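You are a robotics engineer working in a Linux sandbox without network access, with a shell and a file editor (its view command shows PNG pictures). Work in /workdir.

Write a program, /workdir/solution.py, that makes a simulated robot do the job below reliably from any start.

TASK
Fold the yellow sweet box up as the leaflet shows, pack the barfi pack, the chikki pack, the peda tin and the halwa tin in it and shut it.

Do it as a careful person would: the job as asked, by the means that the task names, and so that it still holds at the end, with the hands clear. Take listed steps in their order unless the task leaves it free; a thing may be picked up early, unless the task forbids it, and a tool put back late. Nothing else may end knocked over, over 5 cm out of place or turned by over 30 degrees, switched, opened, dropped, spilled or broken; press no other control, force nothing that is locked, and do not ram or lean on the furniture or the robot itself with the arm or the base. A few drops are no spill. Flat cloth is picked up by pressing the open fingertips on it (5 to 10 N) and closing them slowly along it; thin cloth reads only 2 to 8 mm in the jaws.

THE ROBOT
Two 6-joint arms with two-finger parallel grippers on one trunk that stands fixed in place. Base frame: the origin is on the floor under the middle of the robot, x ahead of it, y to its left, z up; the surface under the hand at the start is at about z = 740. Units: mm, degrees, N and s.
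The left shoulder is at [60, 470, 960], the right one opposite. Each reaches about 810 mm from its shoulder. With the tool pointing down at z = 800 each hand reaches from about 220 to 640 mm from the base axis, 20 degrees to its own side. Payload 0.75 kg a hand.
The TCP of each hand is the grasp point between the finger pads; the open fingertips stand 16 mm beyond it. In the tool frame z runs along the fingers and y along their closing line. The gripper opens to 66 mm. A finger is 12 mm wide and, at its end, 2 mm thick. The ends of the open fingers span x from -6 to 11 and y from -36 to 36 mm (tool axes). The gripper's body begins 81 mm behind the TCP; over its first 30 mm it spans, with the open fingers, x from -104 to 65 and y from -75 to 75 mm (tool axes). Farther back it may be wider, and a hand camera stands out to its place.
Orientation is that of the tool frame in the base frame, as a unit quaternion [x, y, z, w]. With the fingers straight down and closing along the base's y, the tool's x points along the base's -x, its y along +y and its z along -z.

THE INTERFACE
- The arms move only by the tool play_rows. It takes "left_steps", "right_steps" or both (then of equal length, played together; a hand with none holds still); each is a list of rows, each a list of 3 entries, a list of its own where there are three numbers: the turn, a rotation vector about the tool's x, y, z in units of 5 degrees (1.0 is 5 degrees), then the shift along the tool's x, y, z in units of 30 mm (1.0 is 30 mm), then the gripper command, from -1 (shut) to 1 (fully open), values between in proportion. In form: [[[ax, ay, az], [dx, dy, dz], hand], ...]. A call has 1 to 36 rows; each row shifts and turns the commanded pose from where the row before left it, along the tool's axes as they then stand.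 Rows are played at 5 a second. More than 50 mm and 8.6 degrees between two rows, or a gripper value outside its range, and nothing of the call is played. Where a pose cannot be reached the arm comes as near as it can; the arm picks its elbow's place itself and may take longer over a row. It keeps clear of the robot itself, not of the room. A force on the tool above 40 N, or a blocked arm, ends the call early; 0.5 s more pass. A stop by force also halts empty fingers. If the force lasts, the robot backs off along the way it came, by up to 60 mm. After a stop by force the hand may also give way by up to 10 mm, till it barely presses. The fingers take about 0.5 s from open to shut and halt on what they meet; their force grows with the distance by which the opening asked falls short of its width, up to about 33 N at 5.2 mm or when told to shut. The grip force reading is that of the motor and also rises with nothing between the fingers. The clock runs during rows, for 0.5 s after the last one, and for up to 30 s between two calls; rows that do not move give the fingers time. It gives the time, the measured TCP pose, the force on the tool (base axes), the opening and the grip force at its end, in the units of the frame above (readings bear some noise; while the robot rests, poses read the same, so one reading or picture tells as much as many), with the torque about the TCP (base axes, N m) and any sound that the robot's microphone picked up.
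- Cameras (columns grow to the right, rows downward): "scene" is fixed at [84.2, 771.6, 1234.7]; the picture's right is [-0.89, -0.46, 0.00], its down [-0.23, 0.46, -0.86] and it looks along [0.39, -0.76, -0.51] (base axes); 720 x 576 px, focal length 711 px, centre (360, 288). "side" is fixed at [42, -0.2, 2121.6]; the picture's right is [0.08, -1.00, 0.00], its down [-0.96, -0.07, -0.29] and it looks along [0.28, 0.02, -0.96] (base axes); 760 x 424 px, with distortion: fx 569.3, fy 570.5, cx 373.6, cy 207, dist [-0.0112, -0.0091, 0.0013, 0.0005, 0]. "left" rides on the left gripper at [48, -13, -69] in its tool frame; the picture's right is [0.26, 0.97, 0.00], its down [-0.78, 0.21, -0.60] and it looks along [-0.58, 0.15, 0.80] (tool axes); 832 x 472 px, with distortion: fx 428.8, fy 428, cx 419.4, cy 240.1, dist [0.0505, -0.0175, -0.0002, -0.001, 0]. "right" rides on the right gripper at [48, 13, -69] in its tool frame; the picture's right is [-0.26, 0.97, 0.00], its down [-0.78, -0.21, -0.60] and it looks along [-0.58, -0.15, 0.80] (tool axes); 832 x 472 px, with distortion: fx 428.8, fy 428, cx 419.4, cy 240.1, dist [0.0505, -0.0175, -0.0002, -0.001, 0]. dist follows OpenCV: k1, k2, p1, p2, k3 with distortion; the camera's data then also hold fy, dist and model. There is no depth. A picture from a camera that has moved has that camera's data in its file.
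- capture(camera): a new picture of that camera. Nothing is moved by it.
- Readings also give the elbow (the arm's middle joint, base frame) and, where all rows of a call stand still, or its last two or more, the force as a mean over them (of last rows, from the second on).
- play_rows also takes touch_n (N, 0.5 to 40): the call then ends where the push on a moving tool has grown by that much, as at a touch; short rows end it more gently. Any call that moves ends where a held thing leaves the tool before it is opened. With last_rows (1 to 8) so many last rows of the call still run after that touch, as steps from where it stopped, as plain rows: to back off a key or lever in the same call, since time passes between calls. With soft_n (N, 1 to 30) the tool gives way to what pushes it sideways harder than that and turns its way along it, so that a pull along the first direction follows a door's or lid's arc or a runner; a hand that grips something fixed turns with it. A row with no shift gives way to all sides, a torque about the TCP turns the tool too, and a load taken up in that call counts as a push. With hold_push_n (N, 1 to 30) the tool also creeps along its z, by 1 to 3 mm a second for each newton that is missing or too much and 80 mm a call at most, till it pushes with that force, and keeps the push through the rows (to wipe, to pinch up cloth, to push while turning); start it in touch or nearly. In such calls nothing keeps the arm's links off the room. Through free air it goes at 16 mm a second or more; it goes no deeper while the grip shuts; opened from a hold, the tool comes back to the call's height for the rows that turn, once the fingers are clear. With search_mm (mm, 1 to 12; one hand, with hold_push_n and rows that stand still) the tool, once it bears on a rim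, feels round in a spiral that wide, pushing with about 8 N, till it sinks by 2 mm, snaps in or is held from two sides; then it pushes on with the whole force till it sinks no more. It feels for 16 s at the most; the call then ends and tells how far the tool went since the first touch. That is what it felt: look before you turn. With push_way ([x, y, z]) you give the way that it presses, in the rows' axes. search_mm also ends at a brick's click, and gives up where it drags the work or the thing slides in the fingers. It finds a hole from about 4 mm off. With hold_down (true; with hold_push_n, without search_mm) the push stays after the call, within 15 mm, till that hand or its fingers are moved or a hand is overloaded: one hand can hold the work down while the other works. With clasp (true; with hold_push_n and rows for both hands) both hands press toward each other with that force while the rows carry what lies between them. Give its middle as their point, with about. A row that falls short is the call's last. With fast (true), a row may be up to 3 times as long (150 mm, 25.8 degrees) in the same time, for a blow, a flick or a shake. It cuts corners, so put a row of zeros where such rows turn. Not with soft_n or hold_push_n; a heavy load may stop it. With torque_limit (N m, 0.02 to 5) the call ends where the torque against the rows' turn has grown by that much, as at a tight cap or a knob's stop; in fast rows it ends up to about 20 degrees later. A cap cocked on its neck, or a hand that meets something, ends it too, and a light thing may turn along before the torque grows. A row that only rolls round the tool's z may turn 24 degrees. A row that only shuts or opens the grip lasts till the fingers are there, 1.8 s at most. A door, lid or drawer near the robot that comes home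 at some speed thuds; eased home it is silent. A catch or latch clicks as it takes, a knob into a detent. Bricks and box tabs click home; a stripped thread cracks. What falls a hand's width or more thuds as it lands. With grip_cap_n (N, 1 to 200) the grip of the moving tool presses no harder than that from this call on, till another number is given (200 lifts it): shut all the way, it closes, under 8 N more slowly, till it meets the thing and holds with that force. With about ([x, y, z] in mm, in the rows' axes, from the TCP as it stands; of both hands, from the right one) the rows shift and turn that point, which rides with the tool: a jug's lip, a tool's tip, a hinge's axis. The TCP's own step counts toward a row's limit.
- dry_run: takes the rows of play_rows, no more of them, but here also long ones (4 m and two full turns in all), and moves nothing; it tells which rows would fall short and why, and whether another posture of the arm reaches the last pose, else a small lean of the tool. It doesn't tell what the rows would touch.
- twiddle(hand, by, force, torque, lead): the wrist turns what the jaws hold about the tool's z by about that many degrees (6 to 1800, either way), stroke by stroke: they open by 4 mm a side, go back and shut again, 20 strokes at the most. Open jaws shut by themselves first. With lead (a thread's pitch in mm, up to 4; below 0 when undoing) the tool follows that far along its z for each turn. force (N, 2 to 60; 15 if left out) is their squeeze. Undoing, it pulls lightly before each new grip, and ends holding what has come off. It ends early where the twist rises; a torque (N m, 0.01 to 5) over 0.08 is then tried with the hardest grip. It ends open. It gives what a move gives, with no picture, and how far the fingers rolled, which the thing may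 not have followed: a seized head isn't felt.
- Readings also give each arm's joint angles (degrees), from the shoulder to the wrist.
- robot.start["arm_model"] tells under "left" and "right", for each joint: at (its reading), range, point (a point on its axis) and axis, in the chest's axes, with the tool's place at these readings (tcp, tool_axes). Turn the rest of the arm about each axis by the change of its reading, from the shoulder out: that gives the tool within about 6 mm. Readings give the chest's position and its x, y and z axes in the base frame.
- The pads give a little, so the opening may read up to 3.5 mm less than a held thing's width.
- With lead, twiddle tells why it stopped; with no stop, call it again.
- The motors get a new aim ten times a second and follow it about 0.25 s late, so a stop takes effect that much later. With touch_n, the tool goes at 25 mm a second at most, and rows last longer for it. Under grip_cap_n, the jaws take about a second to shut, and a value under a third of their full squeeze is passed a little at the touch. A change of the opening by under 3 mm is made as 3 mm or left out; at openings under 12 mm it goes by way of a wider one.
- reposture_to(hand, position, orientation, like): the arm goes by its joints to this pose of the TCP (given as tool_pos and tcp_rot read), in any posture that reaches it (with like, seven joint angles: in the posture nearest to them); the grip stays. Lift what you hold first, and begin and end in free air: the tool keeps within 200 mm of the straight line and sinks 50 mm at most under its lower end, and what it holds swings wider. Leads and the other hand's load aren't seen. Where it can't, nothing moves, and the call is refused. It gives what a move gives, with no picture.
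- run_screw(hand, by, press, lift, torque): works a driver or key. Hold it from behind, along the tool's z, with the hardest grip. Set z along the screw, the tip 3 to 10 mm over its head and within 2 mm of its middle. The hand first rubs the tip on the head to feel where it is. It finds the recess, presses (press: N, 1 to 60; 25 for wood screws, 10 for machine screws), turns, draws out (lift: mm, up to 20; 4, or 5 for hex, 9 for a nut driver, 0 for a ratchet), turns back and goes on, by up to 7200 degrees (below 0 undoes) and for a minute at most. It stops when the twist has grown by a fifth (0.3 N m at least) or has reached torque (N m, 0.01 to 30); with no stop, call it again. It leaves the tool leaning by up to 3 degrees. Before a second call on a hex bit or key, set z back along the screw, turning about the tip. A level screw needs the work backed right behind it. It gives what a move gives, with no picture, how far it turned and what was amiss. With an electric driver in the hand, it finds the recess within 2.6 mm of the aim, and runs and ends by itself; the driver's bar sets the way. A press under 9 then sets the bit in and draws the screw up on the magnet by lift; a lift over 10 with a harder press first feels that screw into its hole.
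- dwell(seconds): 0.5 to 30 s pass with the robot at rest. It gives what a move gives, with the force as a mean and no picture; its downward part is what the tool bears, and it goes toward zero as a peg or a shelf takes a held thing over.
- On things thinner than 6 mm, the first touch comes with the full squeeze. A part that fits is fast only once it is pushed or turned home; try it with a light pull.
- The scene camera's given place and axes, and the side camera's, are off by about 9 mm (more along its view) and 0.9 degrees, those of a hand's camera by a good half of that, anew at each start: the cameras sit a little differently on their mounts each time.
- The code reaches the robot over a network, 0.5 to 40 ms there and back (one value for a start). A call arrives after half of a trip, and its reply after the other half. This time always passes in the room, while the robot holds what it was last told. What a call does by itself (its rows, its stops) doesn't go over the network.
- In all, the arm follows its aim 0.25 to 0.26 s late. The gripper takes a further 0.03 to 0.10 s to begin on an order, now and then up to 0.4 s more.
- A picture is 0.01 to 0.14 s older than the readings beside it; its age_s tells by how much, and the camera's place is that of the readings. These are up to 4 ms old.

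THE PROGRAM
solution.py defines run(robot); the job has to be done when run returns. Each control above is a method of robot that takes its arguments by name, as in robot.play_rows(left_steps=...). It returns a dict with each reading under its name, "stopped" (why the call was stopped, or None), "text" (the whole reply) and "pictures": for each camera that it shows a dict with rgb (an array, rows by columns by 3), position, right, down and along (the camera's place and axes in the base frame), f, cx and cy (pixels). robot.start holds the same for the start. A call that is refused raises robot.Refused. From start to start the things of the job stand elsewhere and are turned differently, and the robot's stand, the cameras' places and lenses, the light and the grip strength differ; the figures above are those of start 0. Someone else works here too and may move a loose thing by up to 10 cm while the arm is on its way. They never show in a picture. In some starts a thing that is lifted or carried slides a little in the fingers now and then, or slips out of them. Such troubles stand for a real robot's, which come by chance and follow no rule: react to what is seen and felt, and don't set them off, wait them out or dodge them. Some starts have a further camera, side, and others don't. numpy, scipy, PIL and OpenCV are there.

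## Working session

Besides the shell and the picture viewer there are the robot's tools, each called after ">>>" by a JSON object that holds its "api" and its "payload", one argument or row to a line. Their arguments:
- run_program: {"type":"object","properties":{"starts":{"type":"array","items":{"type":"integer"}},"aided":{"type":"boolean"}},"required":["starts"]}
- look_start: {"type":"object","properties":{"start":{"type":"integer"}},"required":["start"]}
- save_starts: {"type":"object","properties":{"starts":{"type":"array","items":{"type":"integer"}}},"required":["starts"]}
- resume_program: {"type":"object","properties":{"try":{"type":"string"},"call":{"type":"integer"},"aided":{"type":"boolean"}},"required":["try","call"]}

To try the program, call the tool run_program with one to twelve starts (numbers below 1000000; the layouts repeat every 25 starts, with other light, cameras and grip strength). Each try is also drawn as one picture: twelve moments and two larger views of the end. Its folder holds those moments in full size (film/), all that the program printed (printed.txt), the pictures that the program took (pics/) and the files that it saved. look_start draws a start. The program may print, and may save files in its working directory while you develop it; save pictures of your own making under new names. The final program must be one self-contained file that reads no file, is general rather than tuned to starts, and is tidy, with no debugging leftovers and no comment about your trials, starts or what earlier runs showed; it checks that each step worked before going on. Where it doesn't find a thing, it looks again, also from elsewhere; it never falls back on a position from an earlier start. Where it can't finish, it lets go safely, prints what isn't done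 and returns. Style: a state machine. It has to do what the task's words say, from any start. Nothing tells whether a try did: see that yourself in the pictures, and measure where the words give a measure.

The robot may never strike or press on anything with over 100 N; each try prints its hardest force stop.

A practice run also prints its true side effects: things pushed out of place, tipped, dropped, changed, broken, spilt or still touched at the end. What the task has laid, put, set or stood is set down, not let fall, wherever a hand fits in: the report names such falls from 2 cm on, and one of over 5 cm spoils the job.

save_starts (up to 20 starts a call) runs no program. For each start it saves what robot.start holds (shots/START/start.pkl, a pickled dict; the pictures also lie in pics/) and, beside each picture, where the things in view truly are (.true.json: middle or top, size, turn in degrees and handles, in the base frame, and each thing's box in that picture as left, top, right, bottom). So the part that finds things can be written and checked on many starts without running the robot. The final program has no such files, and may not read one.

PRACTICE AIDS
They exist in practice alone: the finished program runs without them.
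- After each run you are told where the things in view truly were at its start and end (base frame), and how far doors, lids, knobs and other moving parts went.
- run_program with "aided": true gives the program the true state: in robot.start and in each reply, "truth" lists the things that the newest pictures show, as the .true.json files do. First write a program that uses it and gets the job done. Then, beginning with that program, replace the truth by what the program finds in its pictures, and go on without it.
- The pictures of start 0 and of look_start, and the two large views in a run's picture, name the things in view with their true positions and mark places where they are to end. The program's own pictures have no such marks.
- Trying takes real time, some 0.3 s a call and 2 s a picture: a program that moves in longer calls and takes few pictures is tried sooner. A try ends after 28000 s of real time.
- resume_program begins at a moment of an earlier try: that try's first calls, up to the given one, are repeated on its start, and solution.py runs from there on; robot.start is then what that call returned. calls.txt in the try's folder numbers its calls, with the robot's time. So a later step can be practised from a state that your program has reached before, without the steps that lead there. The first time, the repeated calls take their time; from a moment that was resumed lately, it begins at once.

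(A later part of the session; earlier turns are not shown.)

```bash
cd /workdir; cat src/a_geom.py src/b_arm.py src/c_rig.py src/d_box.py
```

```text
import itertools
import re
from collections import Counter

import cv2
import numpy as np
from scipy.optimize import least_squares
from scipy.spatial.distance import cdist
from scipy.spatial.transform import Rotation

TABLE = 740.0
HANDS = ("left", "right")
SIGN = {"left": -1, "right": 1}
DOWN = np.diag([-1.0, 1.0, -1.0])
UP = np.array([0.0, 0.0, 1.0])
BENCH = 177.0           # the hands keep ahead of this x, clear of the robot's own stand
LEAFLET = 580.0         # and, over the box, short of the leaflet, which slopes back from beyond this x


class Trouble(Exception):
    """The job cannot go on."""


class Stopped(Exception):
    """The robot broke off a move."""


def other(hand):
    return HANDS[1 - HANDS.index(hand)]


# ---------------------------------------------------------------- geometry

def rot_y(a):
    c, s = cos(a), sin(a)
    return np.array([[c, 0, s], [0, 1, 0], [-s, 0, c]])


def rot_z(a):
    c, s = cos(a), sin(a)
    return np.array([[c, -s, 0], [s, c, 0], [0, 0, 1]])


def rot(vector):
    """Rotation matrix of a rotation vector in degrees."""
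    return cv2.Rodrigues(np.radians(np.asarray(vector, float)))[0]


def rot_vector(matrix):
    return np.degrees(Rotation.from_matrix(matrix).as_rotvec())


def cos(a):
    return np.cos(np.radians(a))


def sin(a):
    return np.sin(np.radians(a))


def heading(a):
    return np.array([cos(a), sin(a), 0.0])


def wrap(a):
    return (a + 180.0) % 360.0 - 180.0


def attitude(lean_x, lean_y, facing):
    """Fingers down, the body leaning towards +x and +y, the camera side at the bearing 'facing'."""
    return rot([-lean_y, lean_x, 0]) @ rot_z(facing - 180.0) @ DOWN


# ---------------------------------------------------------------- arms

UPPER, FORE, TO_TCP, TO_TIP = 305.94, 300.0, 199.7, 215.7
STIFFNESS = np.array([130.0, 250.0, 230.0, 35.0, 80.0, 15.0])       # N m per radian
# An arm's errors: joint offsets (6), camera shift (3) and turn (3), sag per N m (4), shoulder shift (3) and tilt (2).
ARM_DOUBT = np.repeat([3.0, 5.0, 0.5, 0.2, 2.0, 0.4], [6, 3, 3, 4, 3, 2])

# The hand as boxes (low and high corner) in tool axes, from the point between the fingertips.
HAND_BOXES = np.array([[(-30, -75, -122), (24, 75, -92)],           # rail
                       [(20, -28, -102), (66, 28, -74)],            # camera
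                       [(-104, -28, -156), (-30, 28, -104)],        # housing
                       [(-33, -33, -245), (33, 33, -122)]], float)  # motor and wrist
# A finger's sections: distance from its end, half width, inner and outer face.
FINGER = np.array([(0, 6, 0, 2), (20, 12, 2, 11), (40, 18, 3.5, 21), (55, 25, 5, 26), (70, 30, 6, 29), (92, 24, 8, 29)], float)


def finger_points(opening, side, sections=FINGER):
    return np.array([(x * half, side * (opening / 2 + y), -back) for back, half, inner, outer in sections
                     for x in (-1, 1) for y in (inner, outer)])


def hand_points(opening):
    """Points spread over the hand's outside, in tool axes."""
    points = [finger_points(opening, -1), finger_points(opening, 1)]
    for low, high in HAND_BOXES:
        grid = [np.linspace(a, b, int((b - a) / 30) + 2) for a, b in zip(low, high)]
        points.append(np.stack(np.meshgrid(*grid), -1).reshape(-1, 3))
    return np.vstack(points)


def distance_to_hand(points, tip, tool, opening):
    """Distance of each point from a hand at that pose; 0 or less inside it."""
    p = (points - tip) @ tool
    middle, half = HAND_BOXES.mean(1), (HAND_BOXES[:, 1] - HAND_BOXES[:, 0]) / 2
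    gaps = np.abs(p[:, None] - middle) - half
    body = (np.linalg.norm(np.maximum(gaps, 0), axis=2) + np.minimum(gaps.max(2), 0)).min(1)
    back, across = -p[:, 2], np.abs(p[:, 1]) - opening / 2
    width, inner, outer = (np.interp(back, FINGER[:, 0], FINGER[:, k]) for k in (1, 2, 3))
    gaps = np.c_[np.abs(p[:, 0]) - width, np.maximum(inner - across, across - outer), np.maximum(-back, back - 92)]
    return np.minimum(body, np.linalg.norm(np.maximum(gaps, 0), axis=1) + np.minimum(gaps.max(1), 0))


def shoulder(hand):
    return np.array([60.0, -470.0 * SIGN[hand], 960.0])


def forward(hand, q):
    """Wrist point, tool axes, elbow point and joint axes at the joint angles q."""
    s = SIGN[hand]
    waist = rot_z(s * q[0])
    elbow = shoulder(hand) + waist @ rot_y(q[1]) @ [60.0, 0, 300.0]
    fore = waist @ rot_y(q[1] + q[2])
    rolled = fore @ rot_z(s * q[3])
    tool = rolled @ rot_y(q[4]) @ rot_z(s * q[5])
    axes = np.array([[0, 0, s], waist[:, 1], waist[:, 1], s * fore[:, 2], rolled[:, 1], s * tool[:, 2]])
    return elbow + FORE * fore[:, 2], tool, elbow, axes


def inverse(hand, wrist, tool, near=None):
    """Joint angles for a wrist point and tool axes; a point too far off is pulled into reach."""
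    s = SIGN[hand]
    d = wrist - shoulder(hand)
    length = np.linalg.norm(d)
    bearing, slope = np.degrees(np.arctan2(d[1], d[0])), np.degrees(np.arccos(d[2] / length))
    length = np.clip(length, 60.0, UPPER + FORE - 4)
    upper = slope - np.degrees(np.arccos((UPPER ** 2 + length ** 2 - FORE ** 2) / (2 * UPPER * length)))
    fore = slope + np.degrees(np.arccos((FORE ** 2 + length ** 2 - UPPER ** 2) / (2 * FORE * length)))
    w = (rot_z(bearing) @ rot_y(fore)).T @ tool
    q = np.array([s * bearing, upper - 11.31, fore - upper + 11.31,
                  s * np.degrees(np.arctan2(w[1, 2], w[0, 2])),
                  np.degrees(np.arccos(np.clip(w[2, 2], -1, 1))),
                  s * np.degrees(np.arctan2(w[2, 1], -w[2, 0]))])
    if near is not None:
        other = np.r_[q[:3], wrap(q[3] + 180), -q[4], wrap(q[5] + 180)]
        if np.abs(other - near).sum() < np.abs(q - near).sum():
            return other
    return q


def joint_room(q):
    """How far the joints are from their ends, from the stretched arm and from the straight wrist."""
    return min(2 * (68 - q[1]), q[2] - 28, 168 - abs(q[3]), 1.5 * (q[4] - 10), 1.5 * (120 - q[4]), 1.5 * (170 - abs(q[5])))


def gravity_torque(hand, q):
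    wrist, tool, elbow, axes = forward(hand, q)
    top = shoulder(hand)
    moments = [0.8 * (elbow - top) / 2 + 0.7 * ((elbow + wrist) / 2 - top) + wrist + 90 * tool[:, 2] - top,
               0.7 * (wrist - elbow) / 2 + wrist + 90 * tool[:, 2] - elbow, 90 * tool[:, 2], 90 * tool[:, 2]]
    return np.array([0.0] + [9.81e-3 * (m[0] * a[1] - m[1] * a[0]) for m, a in zip(moments, axes[1:5])] + [0.0])


class Arm:
    """One arm: what it reads, where it truly is, and the rows that bring its fingertips to a pose."""

    def __init__(self, hand, reading):
        self.hand = hand
        self.errors = np.zeros(len(ARM_DOUBT))
        self.lead_up = np.array([0.12, -0.16, 0.18, 0.13, 0.07, 0.3])
        self.lead_down = np.array([-0.12, -1.58, -0.6, -0.17, -0.29, -0.3])
        self.going_up = np.zeros(6, bool)
        self.run = np.zeros(6)          # how far each joint has gone since it last turned back
        self.opening = reading[hand + "_width"]
        self.read(reading)
        self.adopt()
        self.commanded = (self.read_tcp, self.read_tool)

    def read(self, reading):
        listed = np.array(reading[self.hand + "_joint angles"], float)[[0, 1, 3, 4, 5, 6]]
        self.read_tool = Rotation.from_quat(reading[self.hand + "_tcp_rot"]).as_matrix()
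        self.read_tcp = np.array(reading[self.hand + "_tool_pos"], float)
        self.q = listed
        self.width = reading[self.hand + "_width"]
        self.squeeze = reading[self.hand + "_gripper_force"]
        self.force = np.array(reading[self.hand + "_wrist_force"], float)

    def adopt(self):
        """After a stop the robot holds the arm where it is: take the command that would do that for the present one."""
        self.commanded = self.command(self.q, (self.lead_up + self.lead_down) / 2)
        self.aim, self.push = self.q.copy(), np.zeros(3)
        self.lost = True                # the command is only known roughly, until the arm is sent to a pose outright

    def command(self, q, lead):
        """The TCP pose to ask for so that the joints, led by that much and sagging under the arm's weight, come to q."""
        sag = (0, 0.15, 0.1, 0.8, 0.24, 0) * (gravity_torque(self.hand, q) - (0, 6.5, 3.3, 0, 0, 0))
        wrist, tool, _, _ = forward(self.hand, q + lead - sag)
        return wrist + TO_TCP * tool[:, 2], tool

    def deviation(self, q, errors):
        return errors[:6] + np.r_[0, errors[12:16], 0] * gravity_torque(self.hand, q)

    def wrist(self, q, errors):
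        """True wrist point and tool axes at these joint readings."""
        wrist, tool, _, _ = forward(self.hand, q + self.deviation(q, errors))
        top, tilt = shoulder(self.hand), rot([*errors[19:21], 0])
        return top + errors[16:19] + tilt @ (wrist - top), tilt @ tool

    def tip(self, q):
        """True place of the point between the fingertips, and the true tool axes."""
        wrist, tool = self.wrist(q, self.errors)
        return wrist + TO_TIP * tool[:, 2], tool

    def joints_for(self, tip, tool, near=None):
        top, tilt = shoulder(self.hand), rot([*self.errors[19:21], 0])
        wrist = top + tilt.T @ (tip - TO_TIP * tool[:, 2] - top - self.errors[16:19])
        true = inverse(self.hand, wrist, tilt.T @ tool, near)
        return true - self.deviation(true - self.errors[:6], self.errors)

    def strain(self, q, force):
        """How far the soft joints must be commanded past q for the fingertips to push with that force."""
        wrist, tool, elbow, axes = forward(self.hand, q)
        levers = wrist + TO_TIP * tool[:, 2] - np.array([shoulder(self.hand)] * 2 + [elbow] + [wrist] * 3)
        return np.degrees(np.cross(axes, levers) @ force / 1000 / STIFFNESS)

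    def row(self, q, opening, push):
        """The row that takes the joints on to q, leading each by what its friction holds it back."""
        strain = self.strain(q, push)
        change = np.where(np.abs(q - self.aim) > 0.03, q - self.aim, strain - self.strain(q, self.push))
        going_up = np.where(np.abs(change) > 0.03, change > 0, self.going_up)
        self.run = np.where(going_up == self.going_up, self.run, 0) + np.abs(q - self.aim)
        self.going_up = going_up
        (old_tcp, old_tool), (tcp, tool) = self.commanded, self.command(q, np.where(going_up, self.lead_up, self.lead_down) + strain)
        shift, turn = old_tool.T @ (tcp - old_tcp), rot_vector(old_tool.T @ tool)
        part = 1 / max(1.0, np.linalg.norm(shift) / 49, np.linalg.norm(turn) / 8.5)
        self.commanded = (old_tcp + old_tool @ shift * part, old_tool @ rot(turn * part))
        self.aim, self.opening, self.push = q, opening, push
        return [(turn * part / 5).tolist(), (shift * part / 30).tolist(), float(np.clip(opening / 33.0 - 1, -1, 1))]

    def learn(self, gain):
        """After a move through free air, correct the leads by what the joints have missed."""
        miss = np.clip(self.aim - self.q, -1.0, 1.0) * np.where(self.run > 1.5, gain, 0.0)
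        self.lead_up = self.lead_up + miss * np.where(self.going_up, 1.0, 0.6)
        self.lead_down = self.lead_down + miss * np.where(self.going_up, 0.6, 1.0)


class Spot:
    """Where a hand is to be: the point between its fingertips, its axes, its opening and its push (N)."""

    def __init__(self, tip, tool, opening, push=(0.0, 0.0, 0.0)):
        self.tip, self.tool, self.opening = np.asarray(tip, float), tool, float(opening)
        self.push = np.asarray(push, float)

    def but(self, shift=(0, 0, 0), opening=None, push=None):
        return Spot(self.tip + shift, self.tool, self.opening if opening is None else opening,
                    self.push if push is None else push)

    def towards(self, end, part):
        turn = rot_vector(self.tool.T @ end.tool)
        return Spot(self.tip + (end.tip - self.tip) * part, self.tool @ rot(turn * part),
                    self.opening + (end.opening - self.opening) * part, self.push + (end.push - self.push) * part)

    def rows_to(self, end, step):
        turn = np.linalg.norm(rot_vector(self.tool.T @ end.tool))
        return int(max(np.linalg.norm(end.tip - self.tip) / step, turn / 5, np.linalg.norm(end.push - self.push) / 8,
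                       abs(end.opening - self.opening) / 25)) + 1

    def points(self):
        return self.tip + hand_points(self.opening) @ self.tool.T

    def distance(self, points):
        return distance_to_hand(points, self.tip, self.tool, self.opening).min()


class Rig:
    """Both arms: moves them through spots and keeps their readings."""

    def __init__(self, robot):
        self.robot = robot
        self.reply, self.clicks = robot.start, 0
        self.arms = {hand: Arm(hand, robot.start) for hand in HANDS}

    def aimed(self, hand):
        arm = self.arms[hand]
        return Spot(*arm.tip(arm.aim), arm.opening, arm.push)

    def actual(self, hand):
        arm = self.arms[hand]
        return Spot(*arm.tip(arm.q), arm.width)

    def line_steps(self, paths, step):
        """Joint angles, opening and push, row by row, for hands that pass through their spots in time together."""
        spots = {hand: [self.aimed(hand)] + list(path) for hand, path in paths.items()}
        steps = {hand: [] for hand in paths}
        for k in range(max(len(path) for path in paths.values())):
            legs = {hand: (path[min(k, len(path) - 1)], path[min(k + 1, len(path) - 1)]) for hand, path in spots.items()}
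            count = max(start.rows_to(end, step) for start, end in legs.values())
            for hand, (start, end) in legs.items():
                arm = self.arms[hand]
                for i in range(1, count + 1):
                    spot = start.towards(end, i / count)
                    q = arm.joints_for(spot.tip, spot.tool, steps[hand][-1][0] if steps[hand] else arm.aim)
                    steps[hand].append((q, spot.opening, spot.push))
        return steps

    def joint_steps(self, hand, spot, swerve):
        """The same for a hand whose joints all turn evenly, except that it keeps its height, keeps off the stand
        and swerves that far to its own side."""
        arm, start = self.arms[hand], self.aimed(hand)
        change = arm.joints_for(spot.tip, spot.tool) - arm.aim
        count = int(max(np.linalg.norm(spot.tip - start.tip) / 30, np.abs(change[3:]).sum() / 7, np.abs(change[:3]).sum() / 4)) + 1
        count, steps = count + swerve // 15, []
        for part in np.arange(1, count + 1) / count:
            q = arm.aim + change * part
            passed, bow = Spot(*arm.tip(q), spot.opening), sin(180 * part)
            shift = np.array([max(0.0, BENCH + 30 * bow - passed.points()[:, 0].min()), -SIGN[hand] * swerve * bow,
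                              max(0.0, min(start.tip[2], spot.tip[2]) - passed.tip[2])])
            steps.append((arm.joints_for(passed.tip + shift, passed.tool, q) if np.abs(shift).max() > 1 else q, spot.opening, spot.push))
        return steps

    def steps_past(self, hand, spot):
        """Joint steps that swerve no more than it takes to keep off the other hand."""
        resting = self.aimed(other(hand)).points()
        least = min(12.0, spot.distance(resting) - 3, self.aimed(hand).distance(resting) - 3)
        for swerve in (0, 30, 60, 90):
            steps = self.joint_steps(hand, spot, swerve)
            if all(Spot(*self.arms[hand].tip(q), opening).distance(resting) > least for q, opening, _ in steps):
                break
        return steps

    def play(self, steps, free=False, loaded=False, **options):
        """Plays the steps. Card that slips from between the fingers stops the robot too: unless loaded, it goes on from there."""
        count, done = max(len(path) for path in steps.values()) + 1, 0
        while done < count:
            rows = {hand + "_steps": [self.arms[hand].row(*path[min(i, len(path) - 1)])
                                      for i in range(done, min(count, done + 36))] for hand, path in steps.items()}
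            self.note(self.robot.play_rows(**rows, **options))
            why = self.reply["stopped"] or ("out of reach" in self.reply["text"] and "a pose was out of reach")
            if not why:
                done += 36
                continue
            holding = {hand: [(arm.aim, arm.opening, arm.push)] for hand, arm in self.arms.items() if hand not in steps and arm.push.any()}
            for arm in self.arms.values():
                arm.adopt()
            slip = re.search(r"row (\d+).*held thing left", why)
            if loaded or not slip:
                raise Stopped(why)
            if holding:
                self.play(holding)
            done = min(done + int(slip[1]), count - 1)
        for hand in steps:
            if free and not self.arms[hand].lost:
                self.arms[hand].learn(0.3)

    def move(self, paths, step=20.0, **options):
        self.play(self.line_steps(paths, step), **options)

    def go(self, hand, *spots, **options):
        self.move({hand: spots}, **options)

    def sink(self, hand, most):
        """Push down harder, by so many newtons at most, till the hand is as low as it was sent; True if it gets there."""
        spot = self.aimed(hand)
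        for more in range(3, most + 1, 3):
            if self.actual(hand).tip[2] > spot.tip[2] + 0.5:
                self.go(hand, spot.but(push=spot.push - more * UP))
        return self.actual(hand).tip[2] < spot.tip[2] + 3

    def rise(self, hands, height):
        """Stop pushing, then go straight up until the fingertips are that high above the table."""
        spots = {hand: self.aimed(hand).but(push=(0, 0, 0)) for hand in hands}
        paths = {hand: [spot, spot.but(UP * (TABLE + height - spot.tip[2]))] for hand, spot in spots.items()
                 if spot.tip[2] < TABLE + height - 5}
        if paths:
            self.move(paths)

    def upper_first(self):
        return sorted(HANDS, key=lambda hand: -self.actual(hand).tip[2])

    def shrink_back(self, hand):
        """Straight away from the other hand: arms that are too close may move in no other way."""
        own, others = (spot.tip - 150 * spot.tool[:, 2] for spot in (self.actual(hand), self.actual(other(hand))))
        way = np.maximum(own - others, (-np.inf, -np.inf, 0))
        self.go(hand, self.actual(hand).but(29 * way / np.linalg.norm(way), self.arms[hand].opening), step=15)

    def travel(self, spots):
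        """Through free air, joint by joint."""
        self.play({hand: self.joint_steps(hand, spot, 0) if len(spots) > 1 else self.steps_past(hand, spot)
                   for hand, spot in spots.items()}, free=True)
        for hand in spots:
            arm = self.arms[hand]
            if arm.lost:
                tcp, tool = arm.commanded
                self.note(self.robot.reposture_to(hand=hand, position=tcp.tolist(),
                                                  orientation=Rotation.from_matrix(tool).as_quat().tolist()))
                arm.lost = False

    def room(self, hand, spots, others=(), enough=-np.inf):
        """The least that the spots leave to the joints' ends, the table, the other things and the stand, which the robot
        guards by its readings."""
        arm, least, q = self.arms[hand], np.inf, np.zeros(6)
        for spot in spots:
            points, q = spot.points(), q + wrap(arm.joints_for(spot.tip, spot.tool) - q)
            wrist, tool, _, _ = forward(hand, q)
            as_read = wrist + TO_TIP * tool[:, 2] + (points - spot.tip) @ spot.tool @ tool.T
            least = min(least, joint_room(q), points[48:, 2].min() - TABLE - 8, points[:, 0].min() - BENCH + 7,
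                        as_read[:, 0].min() - BENCH, *(spot.distance(body) - 5 for body in others))
            if least <= enough:
                break
        return least

    def choose(self, hand, spots_for, choices, others=None, least=-np.inf, ample=12.0):
        """The earliest of the choices whose spots leave ample room, else the one that leaves most, if that is enough."""
        others = [self.aimed(other(hand)).points()] if others is None else others
        best = (least, None)
        for choice in choices:
            room = self.room(hand, spots_for(choice), others, best[0])
            if room > best[0]:
                best = (room, choice)
            if room > ample:
                break
        return best[1]

    def wait(self, seconds):
        self.note(self.robot.dwell(seconds=seconds))

    def note(self, reply):
        self.reply = reply
        self.clicks += reply["text"].count("click")
        for arm in self.arms.values():
            arm.read(reply)


class Frame:
    """The box's frame on the table: x across it away from the robot, y towards the lid, z up."""

    def __init__(self, x, y, yaw, lid_side):
        self.origin = np.array([x, y, TABLE])
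        self.yaw, self.lid_side = yaw, lid_side
        self.axes = rot_z(yaw) @ np.diag([1.0, lid_side, 1.0])

    def place(self, points):
        return self.origin + np.asarray(points, float) @ self.axes.T

    def local(self, points):
        return (points - self.origin) @ self.axes

    def towards(self, end, part):
        x, y, _ = self.origin + (end.origin - self.origin) * part
        return Frame(x, y, self.yaw + (end.yaw - self.yaw) * part, self.lid_side)

    def tool(self, lean_x, lean_y, facing):
        return rot_z(self.yaw) @ attitude(lean_x, lean_y * self.lid_side, facing * self.lid_side)

    def spot(self, point, pose, opening=0.0, push=(0, 0, 0)):
        return Spot(self.place(point), self.tool(*pose), opening, self.axes @ push)


# ---------------------------------------------------------------- the box

def mirrored(outline):
    return [(-x, y) for x, y in outline]


def whole(half):
    return half + mirrored(half)[::-1]


def list_panels():
    """Each panel's parent, a point of its crease, the way out from the crease, and its outline on the flat blank."""
    panels = {
        "base": (None, (0, 0), (1, 0), whole([(81.6, -71.6), (81.6, 71.6)])),
        "front": ("base", (0, -71.6), (0, -1), whole([(83.1, -71.6), (83.1, -122.6)])),
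        "top": ("front", (0, -122.6), (0, -1), whole([(78.2, -122.6), (78.2, -129.4)])),
        "inner": ("top", (0, -129.4), (0, -1),
                  whole([(78, -129.4), (75, -176.7), (61, -176.7), (59.5, -179.8), (28.5, -179.8), (27, -176.7)])),
        "back": ("base", (0, 71.6), (0, 1), whole([(80.6, 71.6), (80.6, 122.6)])),
        "lid": ("back", (0, 122.6), (0, 1), whole([(77.1, 122.6), (77.1, 255.6)])),
        "flap": ("lid", (0, 255.6), (0, 1), whole([(72, 255.6), (60, 297.8)]))}
    for name, s in (("far", 1), ("near", -1)):
        for part, parent, (x, y), (dx, dy), outline in (
                ("side", "base", (81.6, 0), (1, 0), [(81.6, -68.2), (132.6, -68.2), (132.6, 68.2), (81.6, 68.2)]),
                ("front ear", name + " side", (107, -68.2), (0, -1),
                 [(84.3, -68.2), (84.3, -126.8), (120, -126.8), (130, -107), (130, -68.2)]),
                ("back ear", name + " side", (107, 68.2), (0, 1),
                 [(84.3, 68.2), (84.3, 125.3), (120, 125.3), (130, 106), (130, 68.2)]),
                ("wing", "lid", (77.1, 204), (1, 0),
                 [(77.1, 127.8), (88, 131.5), (99, 141), (110, 157), (119.4, 176), (119.4, 232), (77.1, 248.3)])):
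            panels[name + " " + part] = (parent, (s * x, y), (s * dx, dy), outline if s > 0 else mirrored(outline))
    return panels


PANELS = list_panels()
CREASES = [name for name in PANELS if name != "base"]
EARS = [name for name in PANELS if name.endswith("ear")]
CARD = 3.0
SLOT = [(26.7, -65.8), (63.2, -65.8), (63.2, -61.3), (26.7, -61.3)]


def folded(angles):
    """For each panel, the turn and the shift that take it from the flat blank to its place in the box's frame."""
    places = {}
    for name, (parent, point, out, _) in PANELS.items():
        turn, shift = places[parent] if parent else (np.eye(3), np.zeros(3))
        pivot = np.array([*point, CARD / 2])
        own = rot(np.array([out[1], -out[0], 0.0]) * angles.get(name, 0.0))
        places[name] = (turn @ own, shift + turn @ (pivot - own @ pivot))
    return places


def rim(outline, step):
    """Points along an outline on the flat blank."""
    corners = np.array(outline, float)
    points = [np.linspace(a, b, int(np.linalg.norm(b - a) / step) + 1, endpoint=False)
              for a, b in zip(corners, np.roll(corners, -1, 0))]
    return np.c_[np.vstack(points), np.full(sum(map(len, points)), CARD / 2)]


def spread(name):
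    """Points all over a panel, on the flat blank."""
    points = rim(PANELS[name][3], 12.0)
    return np.vstack([points.mean(0) + (points - points.mean(0))[::step] / step for step in (1, 2, 4)])


SPREADS = {name: spread(name) for name in PANELS}


def surface(frame, angles):
    """Points all over the box, in the base frame."""
    return frame.place(np.vstack([SPREADS[name] @ turn.T + shift for name, (turn, shift) in folded(angles).items()]))
```

```bash
cd /workdir; cat src/e_vision.py src/f_eyes.py
```

```text
# ---------------------------------------------------------------- pictures

class View:
    """A picture freed of lens distortion, where it was taken from, and which of its parts are hidden."""

    def __init__(self, picture, position, axes, doubt):
        self.position, self.axes = position, axes
        self.doubt = np.repeat(doubt, 3)        # of its place (mm) and its axes (degrees)
        self.focal = np.array([picture["f"], picture.get("fy", picture["f"])])
        self.centre = np.array([picture["cx"], picture["cy"]])
        lens = np.array([[self.focal[0], 0, self.centre[0]], [0, self.focal[1], self.centre[1]], [0, 0, 1]])
        distortion = np.array(picture.get("dist", np.zeros(5)), float)
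        self.rgb = cv2.GaussianBlur(cv2.undistort(picture["rgb"], lens, distortion).astype(np.float32), (0, 0), 0.8)
        red, green, blue = cv2.split(self.rgb)
        self.chroma = np.minimum(red, 1.25 * green) - blue
        self.yellow = (self.chroma > 0.42 * self.rgb.max(2) + 3).astype(np.uint8)
        inside = cv2.undistort(np.full(red.shape, 255, np.uint8), lens, distortion)
        self.hidden = cv2.dilate((inside < 250).astype(np.uint8), np.ones((5, 5)))

    def pose(self, error):
        return self.position + error[:3], rot(error[3:]) @ self.axes

    def project(self, points, error=np.zeros(6)):
        position, axes = self.pose(error)
        seen = (points - position) @ axes
        return seen[:, :2] / np.maximum(seen[:, 2:], 5.0) * self.focal + self.centre

    def ground(self, pixels, height):
        """Where the rays through these pixels meet the level at that height above the table."""
        rays = np.c_[(pixels - self.centre) / self.focal, np.ones(len(pixels))] @ self.axes.T
        return self.position + rays * ((TABLE + height - self.position[2]) / np.minimum(rays[:, 2], -0.02))[:, None]

    def hide(self, points, margin):
        ahead = points[(points - self.position) @ self.axes[:, 2] > 5]
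        if len(ahead) > 2:
            hull = cv2.convexHull(self.project(ahead).astype(np.int32))
            cv2.fillConvexPoly(self.hidden, hull, 1)
            cv2.polylines(self.hidden, [hull], True, 1, 2 * margin)


def sample(image, pixels, outside):
    x, y = (np.atleast_2d(pixels[..., k]).astype(np.float32) for k in (0, 1))
    return cv2.remap(image, x, y, cv2.INTER_LINEAR, borderValue=outside).reshape(pixels.shape[:-1])


class Rims:
    """Points along the outlines of the base, of its two slots and of the other panels."""

    def __init__(self, step):
        outlines = [panel[3] for panel in PANELS.values()]
        rims = [rim(outline, step) for outline in outlines[:1] + [SLOT, mirrored(SLOT)] + outlines[1:]]
        counts = [len(points) for points in rims]
        self.points = np.vstack(rims)
        self.panel = np.repeat([0, 0] + list(range(len(PANELS))), counts)
        self.loops = np.split(np.arange(len(self.points)), np.cumsum(counts)[:-1])
        self.next = np.concatenate([np.roll(loop, -1) for loop in self.loops])

    def placed(self, frame, angles):
        """The points, and the normals of their panels, in the base frame."""
        turns, shifts = (np.array(part)[self.panel] for part in zip(*folded(angles).values()))
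        return frame.place(np.einsum("nij,nj->ni", turns, self.points) + shifts), turns[:, :, 2] @ frame.axes.T

    def draw(self, pixels, shape):
        mask = np.zeros(shape, np.uint8)
        for k, loop in enumerate(self.loops):
            cv2.fillPoly(mask, [np.round(pixels[loop] * 8).astype(np.int32)], int(k not in (1, 2)), shift=3)
        return mask


COARSE, FINE = Rims(40.0), Rims(4.0)
# The angles to search for each kind of crease: folded further, a panel lies within the outline of the others.
RANGES = {"front": (-3, 93), "top": (-3, 95), "inner": (-3, 135), "back": (-3, 93), "lid": (-3, 95), "flap": (-3, 105),
          "side": (-3, 98), "ear": (-50, 95), "wing": (-3, 103)}


class Fit:
    """Fits the box's place and angles, and the cameras' errors, to the yellow outlines in some views."""

    def __init__(self, views, frame, angles, frame_doubt, angle_doubts):
        self.views, self.lid_side = views, frame.lid_side
        self.prior = np.r_[frame.origin[:2], frame.yaw, [angles.get(name, 0.0) for name in CREASES], np.zeros(6 * len(views))]
        self.doubt = np.concatenate([frame_doubt, [angle_doubts.get(name, 0.01) for name in CREASES]]
                                    + [view.doubt for view in views])
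        self.values = self.prior.copy()
        self.first_view = 3 + len(CREASES)
        self.ranges = np.vstack([[(-np.inf, np.inf)] * 3, [RANGES[name.split()[-1]] for name in CREASES], [(-np.inf, np.inf)] * 6 * len(views)])
        self.small = [((view.yellow[2::4, 2::4] > 0), view.hidden[2::4, 2::4] == 0) for view in views]
        self.information, self.agreement = None, 0.0

    def box(self, values=None):
        values = self.values if values is None else values
        return Frame(*values[:3], self.lid_side), dict(zip(CREASES, values[3:]))

    def pixels(self, rims, values):
        """In each view, the outlines of those faces that the panels turn to it."""
        points, normals = rims.placed(*self.box(values))
        for view, error in zip(self.views, values[self.first_view:].reshape(-1, 6)):
            facing = np.sign(((view.position - points) * normals).sum(1, keepdims=True))
            yield view.project(points + CARD / 2 * facing * normals, error)

    def cost(self, values):
        cost = 3 * np.sum(((values - self.prior) / self.doubt) ** 2)
        for pixels, (yellow, free) in zip(self.pixels(COARSE, values), self.small):
            drawn = COARSE.draw((pixels - 2) / 4, yellow.shape) > 0
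            cost += np.count_nonzero(drawn & free & ~yellow) - np.count_nonzero(drawn & yellow)
        return cost

    def search(self):
        """Bring the areas to overlap, one doubtful value after the other, in ever smaller steps."""
        loose = np.flatnonzero(self.doubt > 3.5)
        best = self.cost(self.values)
        for scale, counts in ((0.5, range(-5, 6)), (0.5, (-1, 1)), (0.25, (-2, -1, 1, 2)), (0.25, (-1, 1)), (0.1, (-2, -1, 1, 2)),
                              (0.1, (-1, 1)), (0.04, (-2, -1, 1, 2))):
            for k in loose:
                start = self.values.copy()
                for count in counts:
                    trial = start.copy()
                    trial[k] += count * scale * self.doubt[k]
                    cost = self.cost(trial) if self.ranges[k, 0] < trial[k] < self.ranges[k, 1] else np.inf
                    if cost < best:
                        best, self.values = cost, trial
        return best

    def edges(self, view, pixels, reach):
        """For the points on the drawn outline: their numbers, their normals, their distances to the outline seen (nan: none),
        and whether the picture bears them out."""
        tangent = pixels[FINE.next] - pixels
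        length = np.linalg.norm(tangent, axis=1)
        normal = tangent[:, ::-1] * (1, -1) / np.maximum(length, 1e-6)[:, None]
        middle = pixels + tangent / 2
        drawn = FINE.draw(pixels, view.hidden.shape).astype(np.float32)
        before, after = (sample(drawn, middle + side * 2.5 * normal, 0.5) for side in (-1, 1))
        normal *= np.sign(before - after)[:, None]
        chosen = np.flatnonzero((np.abs(before - after) > 0.8) & (length > 0.7) & (length < 40)
                                & (sample(view.hidden, middle, 1) == 0))
        if not len(chosen):
            return chosen, normal[chosen], np.zeros(0), np.zeros(0, bool)
        steps = np.arange(-reach - 2, reach + 2.5)
        along = middle[chosen, None] + steps[:, None] * normal[chosen, None]
        chroma, yellow, hidden = sample(view.chroma, along, 0), sample(view.yellow, along, 0), sample(view.hidden, along, 1)
        drop = chroma[:, :-2] - chroma[:, 2:]
        early, peak, late = drop[:, :-2], drop[:, 1:-1], drop[:, 2:]
        found = ((peak >= early) & (peak > late) & (chroma[:, 4:] < 0.55 * chroma[:, :-4] - 3)
                 & (yellow[:, :-4] > 0) & (hidden[:, 4:] == 0))
        offsets = np.where(found, steps[2:-2] + (late - early) / np.maximum(4 * peak - 2 * early - 2 * late, 1e-6), np.inf)
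        nearest = offsets[np.arange(len(chosen)), np.abs(offsets).argmin(1)]
        borne_out = (np.abs(nearest) < 3) | (yellow[:, reach - 3] > yellow[:, reach + 6])
        return chosen, normal[chosen], np.where(np.isfinite(nearest), nearest, np.nan), borne_out

    def refine(self, reaches=(24, 16, 12, 8, 6, 4, 4)):
        """Draw the outlines onto the edges that are seen."""
        free = np.flatnonzero(self.doubt > 0.02)
        for reach in reaches:
            now = list(self.pixels(FINE, self.values))
            moved = [list(self.pixels(FINE, self.values + 0.01 * (np.arange(len(self.values)) == k))) for k in free]
            slopes, offsets, agreeing = [], [], 0
            for index, view in enumerate(self.views):
                chosen, normal, offset, borne_out = self.edges(view, now[index], reach)
                agreeing += np.count_nonzero(borne_out)
                change = np.array([pixels[index] - now[index] for pixels in moved]) / 0.01
                slopes.append(((change[:, chosen] + change[:, FINE.next[chosen]]) / 2 * normal).sum(2).T)
                offsets.append(offset)
            slope, offset = np.vstack(slopes), np.concatenate(offsets)
            self.agreement = agreeing / max(len(offset), 40)
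            slope, offset = slope[np.isfinite(offset)], offset[np.isfinite(offset)]
            step, firmness = np.zeros(len(free)), self.doubt[free] ** -2.0
            for _ in range(4):
                weights = 0.2 / (1 + ((offset - slope @ step) / (reach / 4)) ** 2) * min(1.0, 6 / reach)
                self.information = slope.T @ (slope * weights[:, None])
                step = np.linalg.solve(self.information + np.diag(firmness),
                                       slope.T @ (weights * offset) + firmness * (self.prior - self.values)[free])
            self.values[free] += step
        return self


def find_leaflet(view):
    """Points all over the sloping leaflet, placed by the two large pictures at its foot; none if these are not seen."""
    _, _, stats, centres = cv2.connectedComponentsWithStats(view.yellow)
    marks = [(area, mark) for area, mark in zip(stats[:, 4], view.ground(centres, 43)) if 100 < area < 5000 and LEAFLET < mark[0] < 900]
    pairs = [(min(area, second_area), left, right) for (area, left), (second_area, right) in itertools.permutations(marks, 2)
             if 160 < left[1] - right[1] < 270 and abs(left[0] - right[0]) < 80]
    if not pairs:
        return np.zeros((0, 3))
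    _, left, right = max(pairs, key=lambda pair: pair[0])
    across = left - right
    upwards = cos(60) * np.cross(across, UP) + sin(60) * np.linalg.norm(across) * UP
    return np.array([right + a * across + u * upwards for a in np.linspace(-0.62, 1.57, 20) for u in np.linspace(-0.23, 1.23, 13)])


class Sweet:
    """A pack or a tin: its look, its size, and where it was last seen."""

    def __init__(self, name, hues, saturation, size):
        self.name, self.hues, self.saturation = name, hues, saturation
        length, width, height = self.length, self.width, self.height = size
        self.round = length == width
        self.radius = width / 2 if self.round else np.hypot(length, width) / 2
        self.place, self.yaw, self.held_by, self.viewed, self.packed = None, 0.0, None, False, False
        if self.round:
            ring = np.array([(cos(a), sin(a), 0) for a in range(0, 360, 10)])
            self.corners = np.vstack([ring * (width / 2 - 1), ring * (width / 2 - 2) + height * UP])
        else:
            self.corners = np.array([(x * length / 2, y * width / 2, z * height) for x in (-1, 1) for y in (-1, 1) for z in (0, 1)])

    def points(self, x, y, yaw, floor=0.0):
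        return self.corners @ rot_z(yaw).T + (x, y, TABLE + floor)

    def surface(self):
        if self.place is None:
            return np.zeros((0, 3))
        corners = self.points(*self.place, self.yaw)
        return corners[::3] if self.round else ((corners[:, None] + corners) / 2).reshape(-1, 3)

    def colour(self, view, on_card, purity):
        """The pixels of its colour; on the card, without the dark or thin patches that shade and blur give that hue."""
        hue, saturation, value = cv2.split(cv2.cvtColor(view.rgb, cv2.COLOR_RGB2HSV))
        low, high = self.hues
        mask = ((hue - low) % 360 < high - low) & (saturation > purity) & (saturation * value > 8)
        strong = mask & (saturation > max(self.saturation + 0.11, purity + 0.03))
        if on_card:
            bright = mask & (value > 0.55 * cv2.dilate(cv2.erode(value * strong, np.ones((3, 3))), np.ones((81, 81))))
            mask = cv2.morphologyEx(bright.astype(np.uint8), cv2.MORPH_OPEN, np.ones((3, 3))) > 0
        return mask & (cv2.dilate(cv2.erode(strong.astype(np.uint8), np.ones((2, 2))), np.ones((9, 9))) > 0)

    def finds(self, view, floor=0.0):
        """Where it may be, best first. If nothing fits well, wood of a like hue may lie behind it: only purer colour counts then."""
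        found = []
        for more in (0, 0.14, 0.28):
            found += self.fits(view, self.colour(view, floor > 0, self.saturation + more), floor)
            if floor or min((miss for miss, _ in found), default=np.inf) < 3:
                break
        found.sort(key=lambda find: find[0])
        return [find for k, find in enumerate(found) if all(np.linalg.norm(find[1][:2] - pose[:2]) > 15 for _, pose in found[:k])]

    def fits(self, view, mask, floor):
        """For each patch of the mask: how badly its outline fits there (mm), and the x, y and yaw that fit best."""
        found = []
        ways = np.array([(cos(a), sin(a)) for a in range(0, 360, 10)])
        count, labels = cv2.connectedComponents(cv2.dilate(mask.astype(np.uint8), np.ones((9, 9))))
        for label in range(1, count):
            pixels = np.argwhere(mask & (labels == label))[:, ::-1]
            middle = view.ground((pixels.min(0) + pixels.max(0))[None] / 2, floor + self.height / 2)[0]
            scale = (middle - view.position) @ view.axes[:, 2] / view.focal[0]
            if not (180 < middle[0] < 850 and abs(middle[1]) < 620 and 150 < len(pixels) * scale ** 2 < 6000):
                continue
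            reach = (pixels @ ways.T).max(0) + 0.3
            open_ways = sample(view.hidden, pixels[(pixels @ ways.T).argmax(0)] + 3 * ways, 1) == 0

            def misses(pose):
                miss = ((view.project(self.points(*pose, floor)) @ ways.T).max(0) - reach) * scale
                return np.where(open_ways, miss, np.minimum(miss, 0) + 0.05 * miss)

            best = min((least_squares(misses, (*middle[:2], yaw), loss="soft_l1", max_nfev=15)
                        for yaw in ((0,) if self.round else range(0, 180, 30))), key=lambda solution: solution.cost)
            fill = len(pixels) / cv2.contourArea(cv2.convexHull(view.project(self.points(*best.x, floor)).astype(np.float32)))
            if fill > 0.15:
                found.append((np.sqrt(np.mean(best.fun ** 2)) + 6 * np.mean(~open_ways), best.x))
        return found


def list_sweets():
    return [Sweet("barfi pack", (80, 160), 0.19, (62, 44, 22)), Sweet("chikki pack", (-15, 11), 0.34, (62, 40, 20)),
            Sweet("peda tin", (205, 245), 0.29, (50, 50, 22)), Sweet("halwa tin", (11, 29), 0.44, (50, 50, 22))]


class Eyes:
    """Takes pictures, and keeps what is known of the cameras' true places."""

    def __init__(self, rig):
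        self.rig = rig
        self.mounts = {}
        for hand, arm in rig.arms.items():
            picture = rig.robot.start["pictures"][hand]
            self.mounts[hand] = (arm.read_tool.T @ (np.array(picture["position"]) - arm.read_tcp) + TO_TCP * UP,
                                 arm.read_tool.T @ camera_axes(picture))
        picture = rig.robot.start["pictures"]["scene"]
        self.scene = (np.array(picture["position"], float), camera_axes(picture))
        self.finger_margin = 45

    def camera(self, hand, q, errors=None):
        """Place and axes of a hand's camera at these joint readings."""
        arm = self.rig.arms[hand]
        errors = arm.errors if errors is None else errors
        wrist, tool = arm.wrist(q, errors)
        shift, axes = self.mounts[hand]
        return wrist + tool @ (shift + errors[6:9]), tool @ rot(errors[9:12]) @ axes

    def spot(self, hand, target, bearing, slope, distance, roll=0.0):
        """The spot from which the hand's camera, at that bearing and slope from the target, sees it beyond the fingers."""
        shift, axes = self.mounts[hand]
        eye = target + distance * (sin(slope) * heading(bearing) + cos(slope) * UP)
        along, right = -sin(slope - 9) * heading(bearing) - cos(slope - 9) * UP, heading(bearing + 90)
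        tool = rot(along * roll) @ np.array([right, np.cross(along, right), along]).T @ axes.T
        return Spot(eye - tool @ (shift - TO_TIP * UP), tool, 66)

    def survey(self, hand, frame, count):
        """Spots all over the flat blank with joint angles as unlike as may be, in the order of the wrist's roll."""
        spots = [self.spot(hand, frame.place((0, y, 0)), *sight) for y in (-60, 50, 160)
                 for sight in itertools.product(range(0, 360, 30), (16, 38, 60), (230, 320), (-18, 0, 18))]
        spots = [spot for spot in spots if spot.tip[2] > TABLE + 75 and SIGN[hand] * spot.tip[1] < 150
                 and (spot.points() @ (1, 0, -0.55)).max() < LEAFLET - 0.55 * TABLE - 30
                 and spot.points()[:, 0].min() > BENCH + 20 and self.rig.room(hand, [spot]) > 15]
        joints = np.array([self.rig.arms[hand].joints_for(spot.tip, spot.tool) for spot in spots])
        scaled, chosen = joints / joints.std(0), [int(joints[:, 5].argmin())]
        while len(chosen) < count:
            chosen.append(int(np.linalg.norm(scaled[:, None] - scaled[chosen], axis=2).min(1).argmax()))
        return [spots[k] for k in sorted(chosen, key=lambda k: joints[k, 5])]

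    def take(self, name, doubt=(1.0, 0.15)):
        return self.view(name, self.rig.robot.capture(camera=name)["pictures"][name], doubt)

    def view(self, name, picture, doubt):
        view = View(picture, *(self.camera(name, self.rig.arms[name].q) if name in HANDS else self.scene), doubt)
        ball = 42.0 * np.vstack([np.eye(3), -np.eye(3)])
        for hand, arm in self.rig.arms.items():
            spot = self.rig.actual(hand)
            for side in (-1, 1):
                for k in range(len(FINGER) - 1):
                    view.hide(spot.tip + finger_points(spot.opening, side, FINGER[k:k + 2]) @ spot.tool.T,
                              self.finger_margin if hand == name else 5)
            if hand != name:
                wrist, _, elbow, _ = forward(hand, arm.q + arm.errors[:6])
                for body in (spot.points()[48:], np.vstack([wrist + ball, elbow + ball]), np.vstack([elbow + ball, shoulder(hand) + ball])):
                    view.hide(body, 5)
        return view

    def calibrate(self, sightings, frame, scene_view):
        """Finds the arms' and cameras' errors, and returns the blank's true place, from where the cameras stood over it."""
        def misses(values):
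            true = Frame(*values[-3:], frame.lid_side)
            back = frame.axes @ true.axes.T
            errors, result = dict(zip(HANDS, values[:-3].reshape(2, -1))), []
            for hand, q, (seen_position, seen_axes), weights in sightings:
                position, axes = self.camera(hand, q, errors[hand])
                miss = weights @ np.r_[frame.place(true.local(position)) - seen_position, rot_vector(back @ axes @ seen_axes.T)]
                result.append(miss / (1 + miss @ miss / 25) ** 0.4 if robust else miss)
            return np.r_[np.concatenate(result), values[:-3] / np.tile(ARM_DOUBT, 2)]

        values = np.r_[np.zeros(2 * len(ARM_DOUBT)), frame.origin[:2], frame.yaw]
        for robust in (False, True):
            values = least_squares(misses, values, max_nfev=8, xtol=1e-4).x
        for arm, errors in zip(self.rig.arms.values(), values[:-3].reshape(2, -1)):
            arm.errors = errors
        frame = Frame(*values[-3:], frame.lid_side)
        scene_view.doubt = np.repeat([9.0, 0.9], 3)
        seen = sighting(scene_view, frame)
        self.scene, self.finger_margin = seen[0] if seen else self.scene, 12
        return frame


def camera_axes(picture):
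    u, _, v = np.linalg.svd(np.array([picture["right"], picture["down"], picture["along"]], float).T)
    return u @ v


def sighting(view, frame):
    """The camera's pose as the flat blank shows it, and the weights of its errors; None if the blank doesn't fit."""
    fit = Fit([view], frame, {}, (0.01, 0.01, 0.01), {})
    fit.search()
    fit.refine((40, 30, 24, 16, 12, 8, 6, 4, 4))
    if fit.agreement < 0.7:
        return None
    spread = np.linalg.inv(fit.information + np.diag(view.doubt ** -2.0)) + np.diag(np.repeat([0.5, 0.1], 3) ** 2)
    return view.pose(fit.values[-6:]), np.linalg.inv(np.linalg.cholesky(spread))
```

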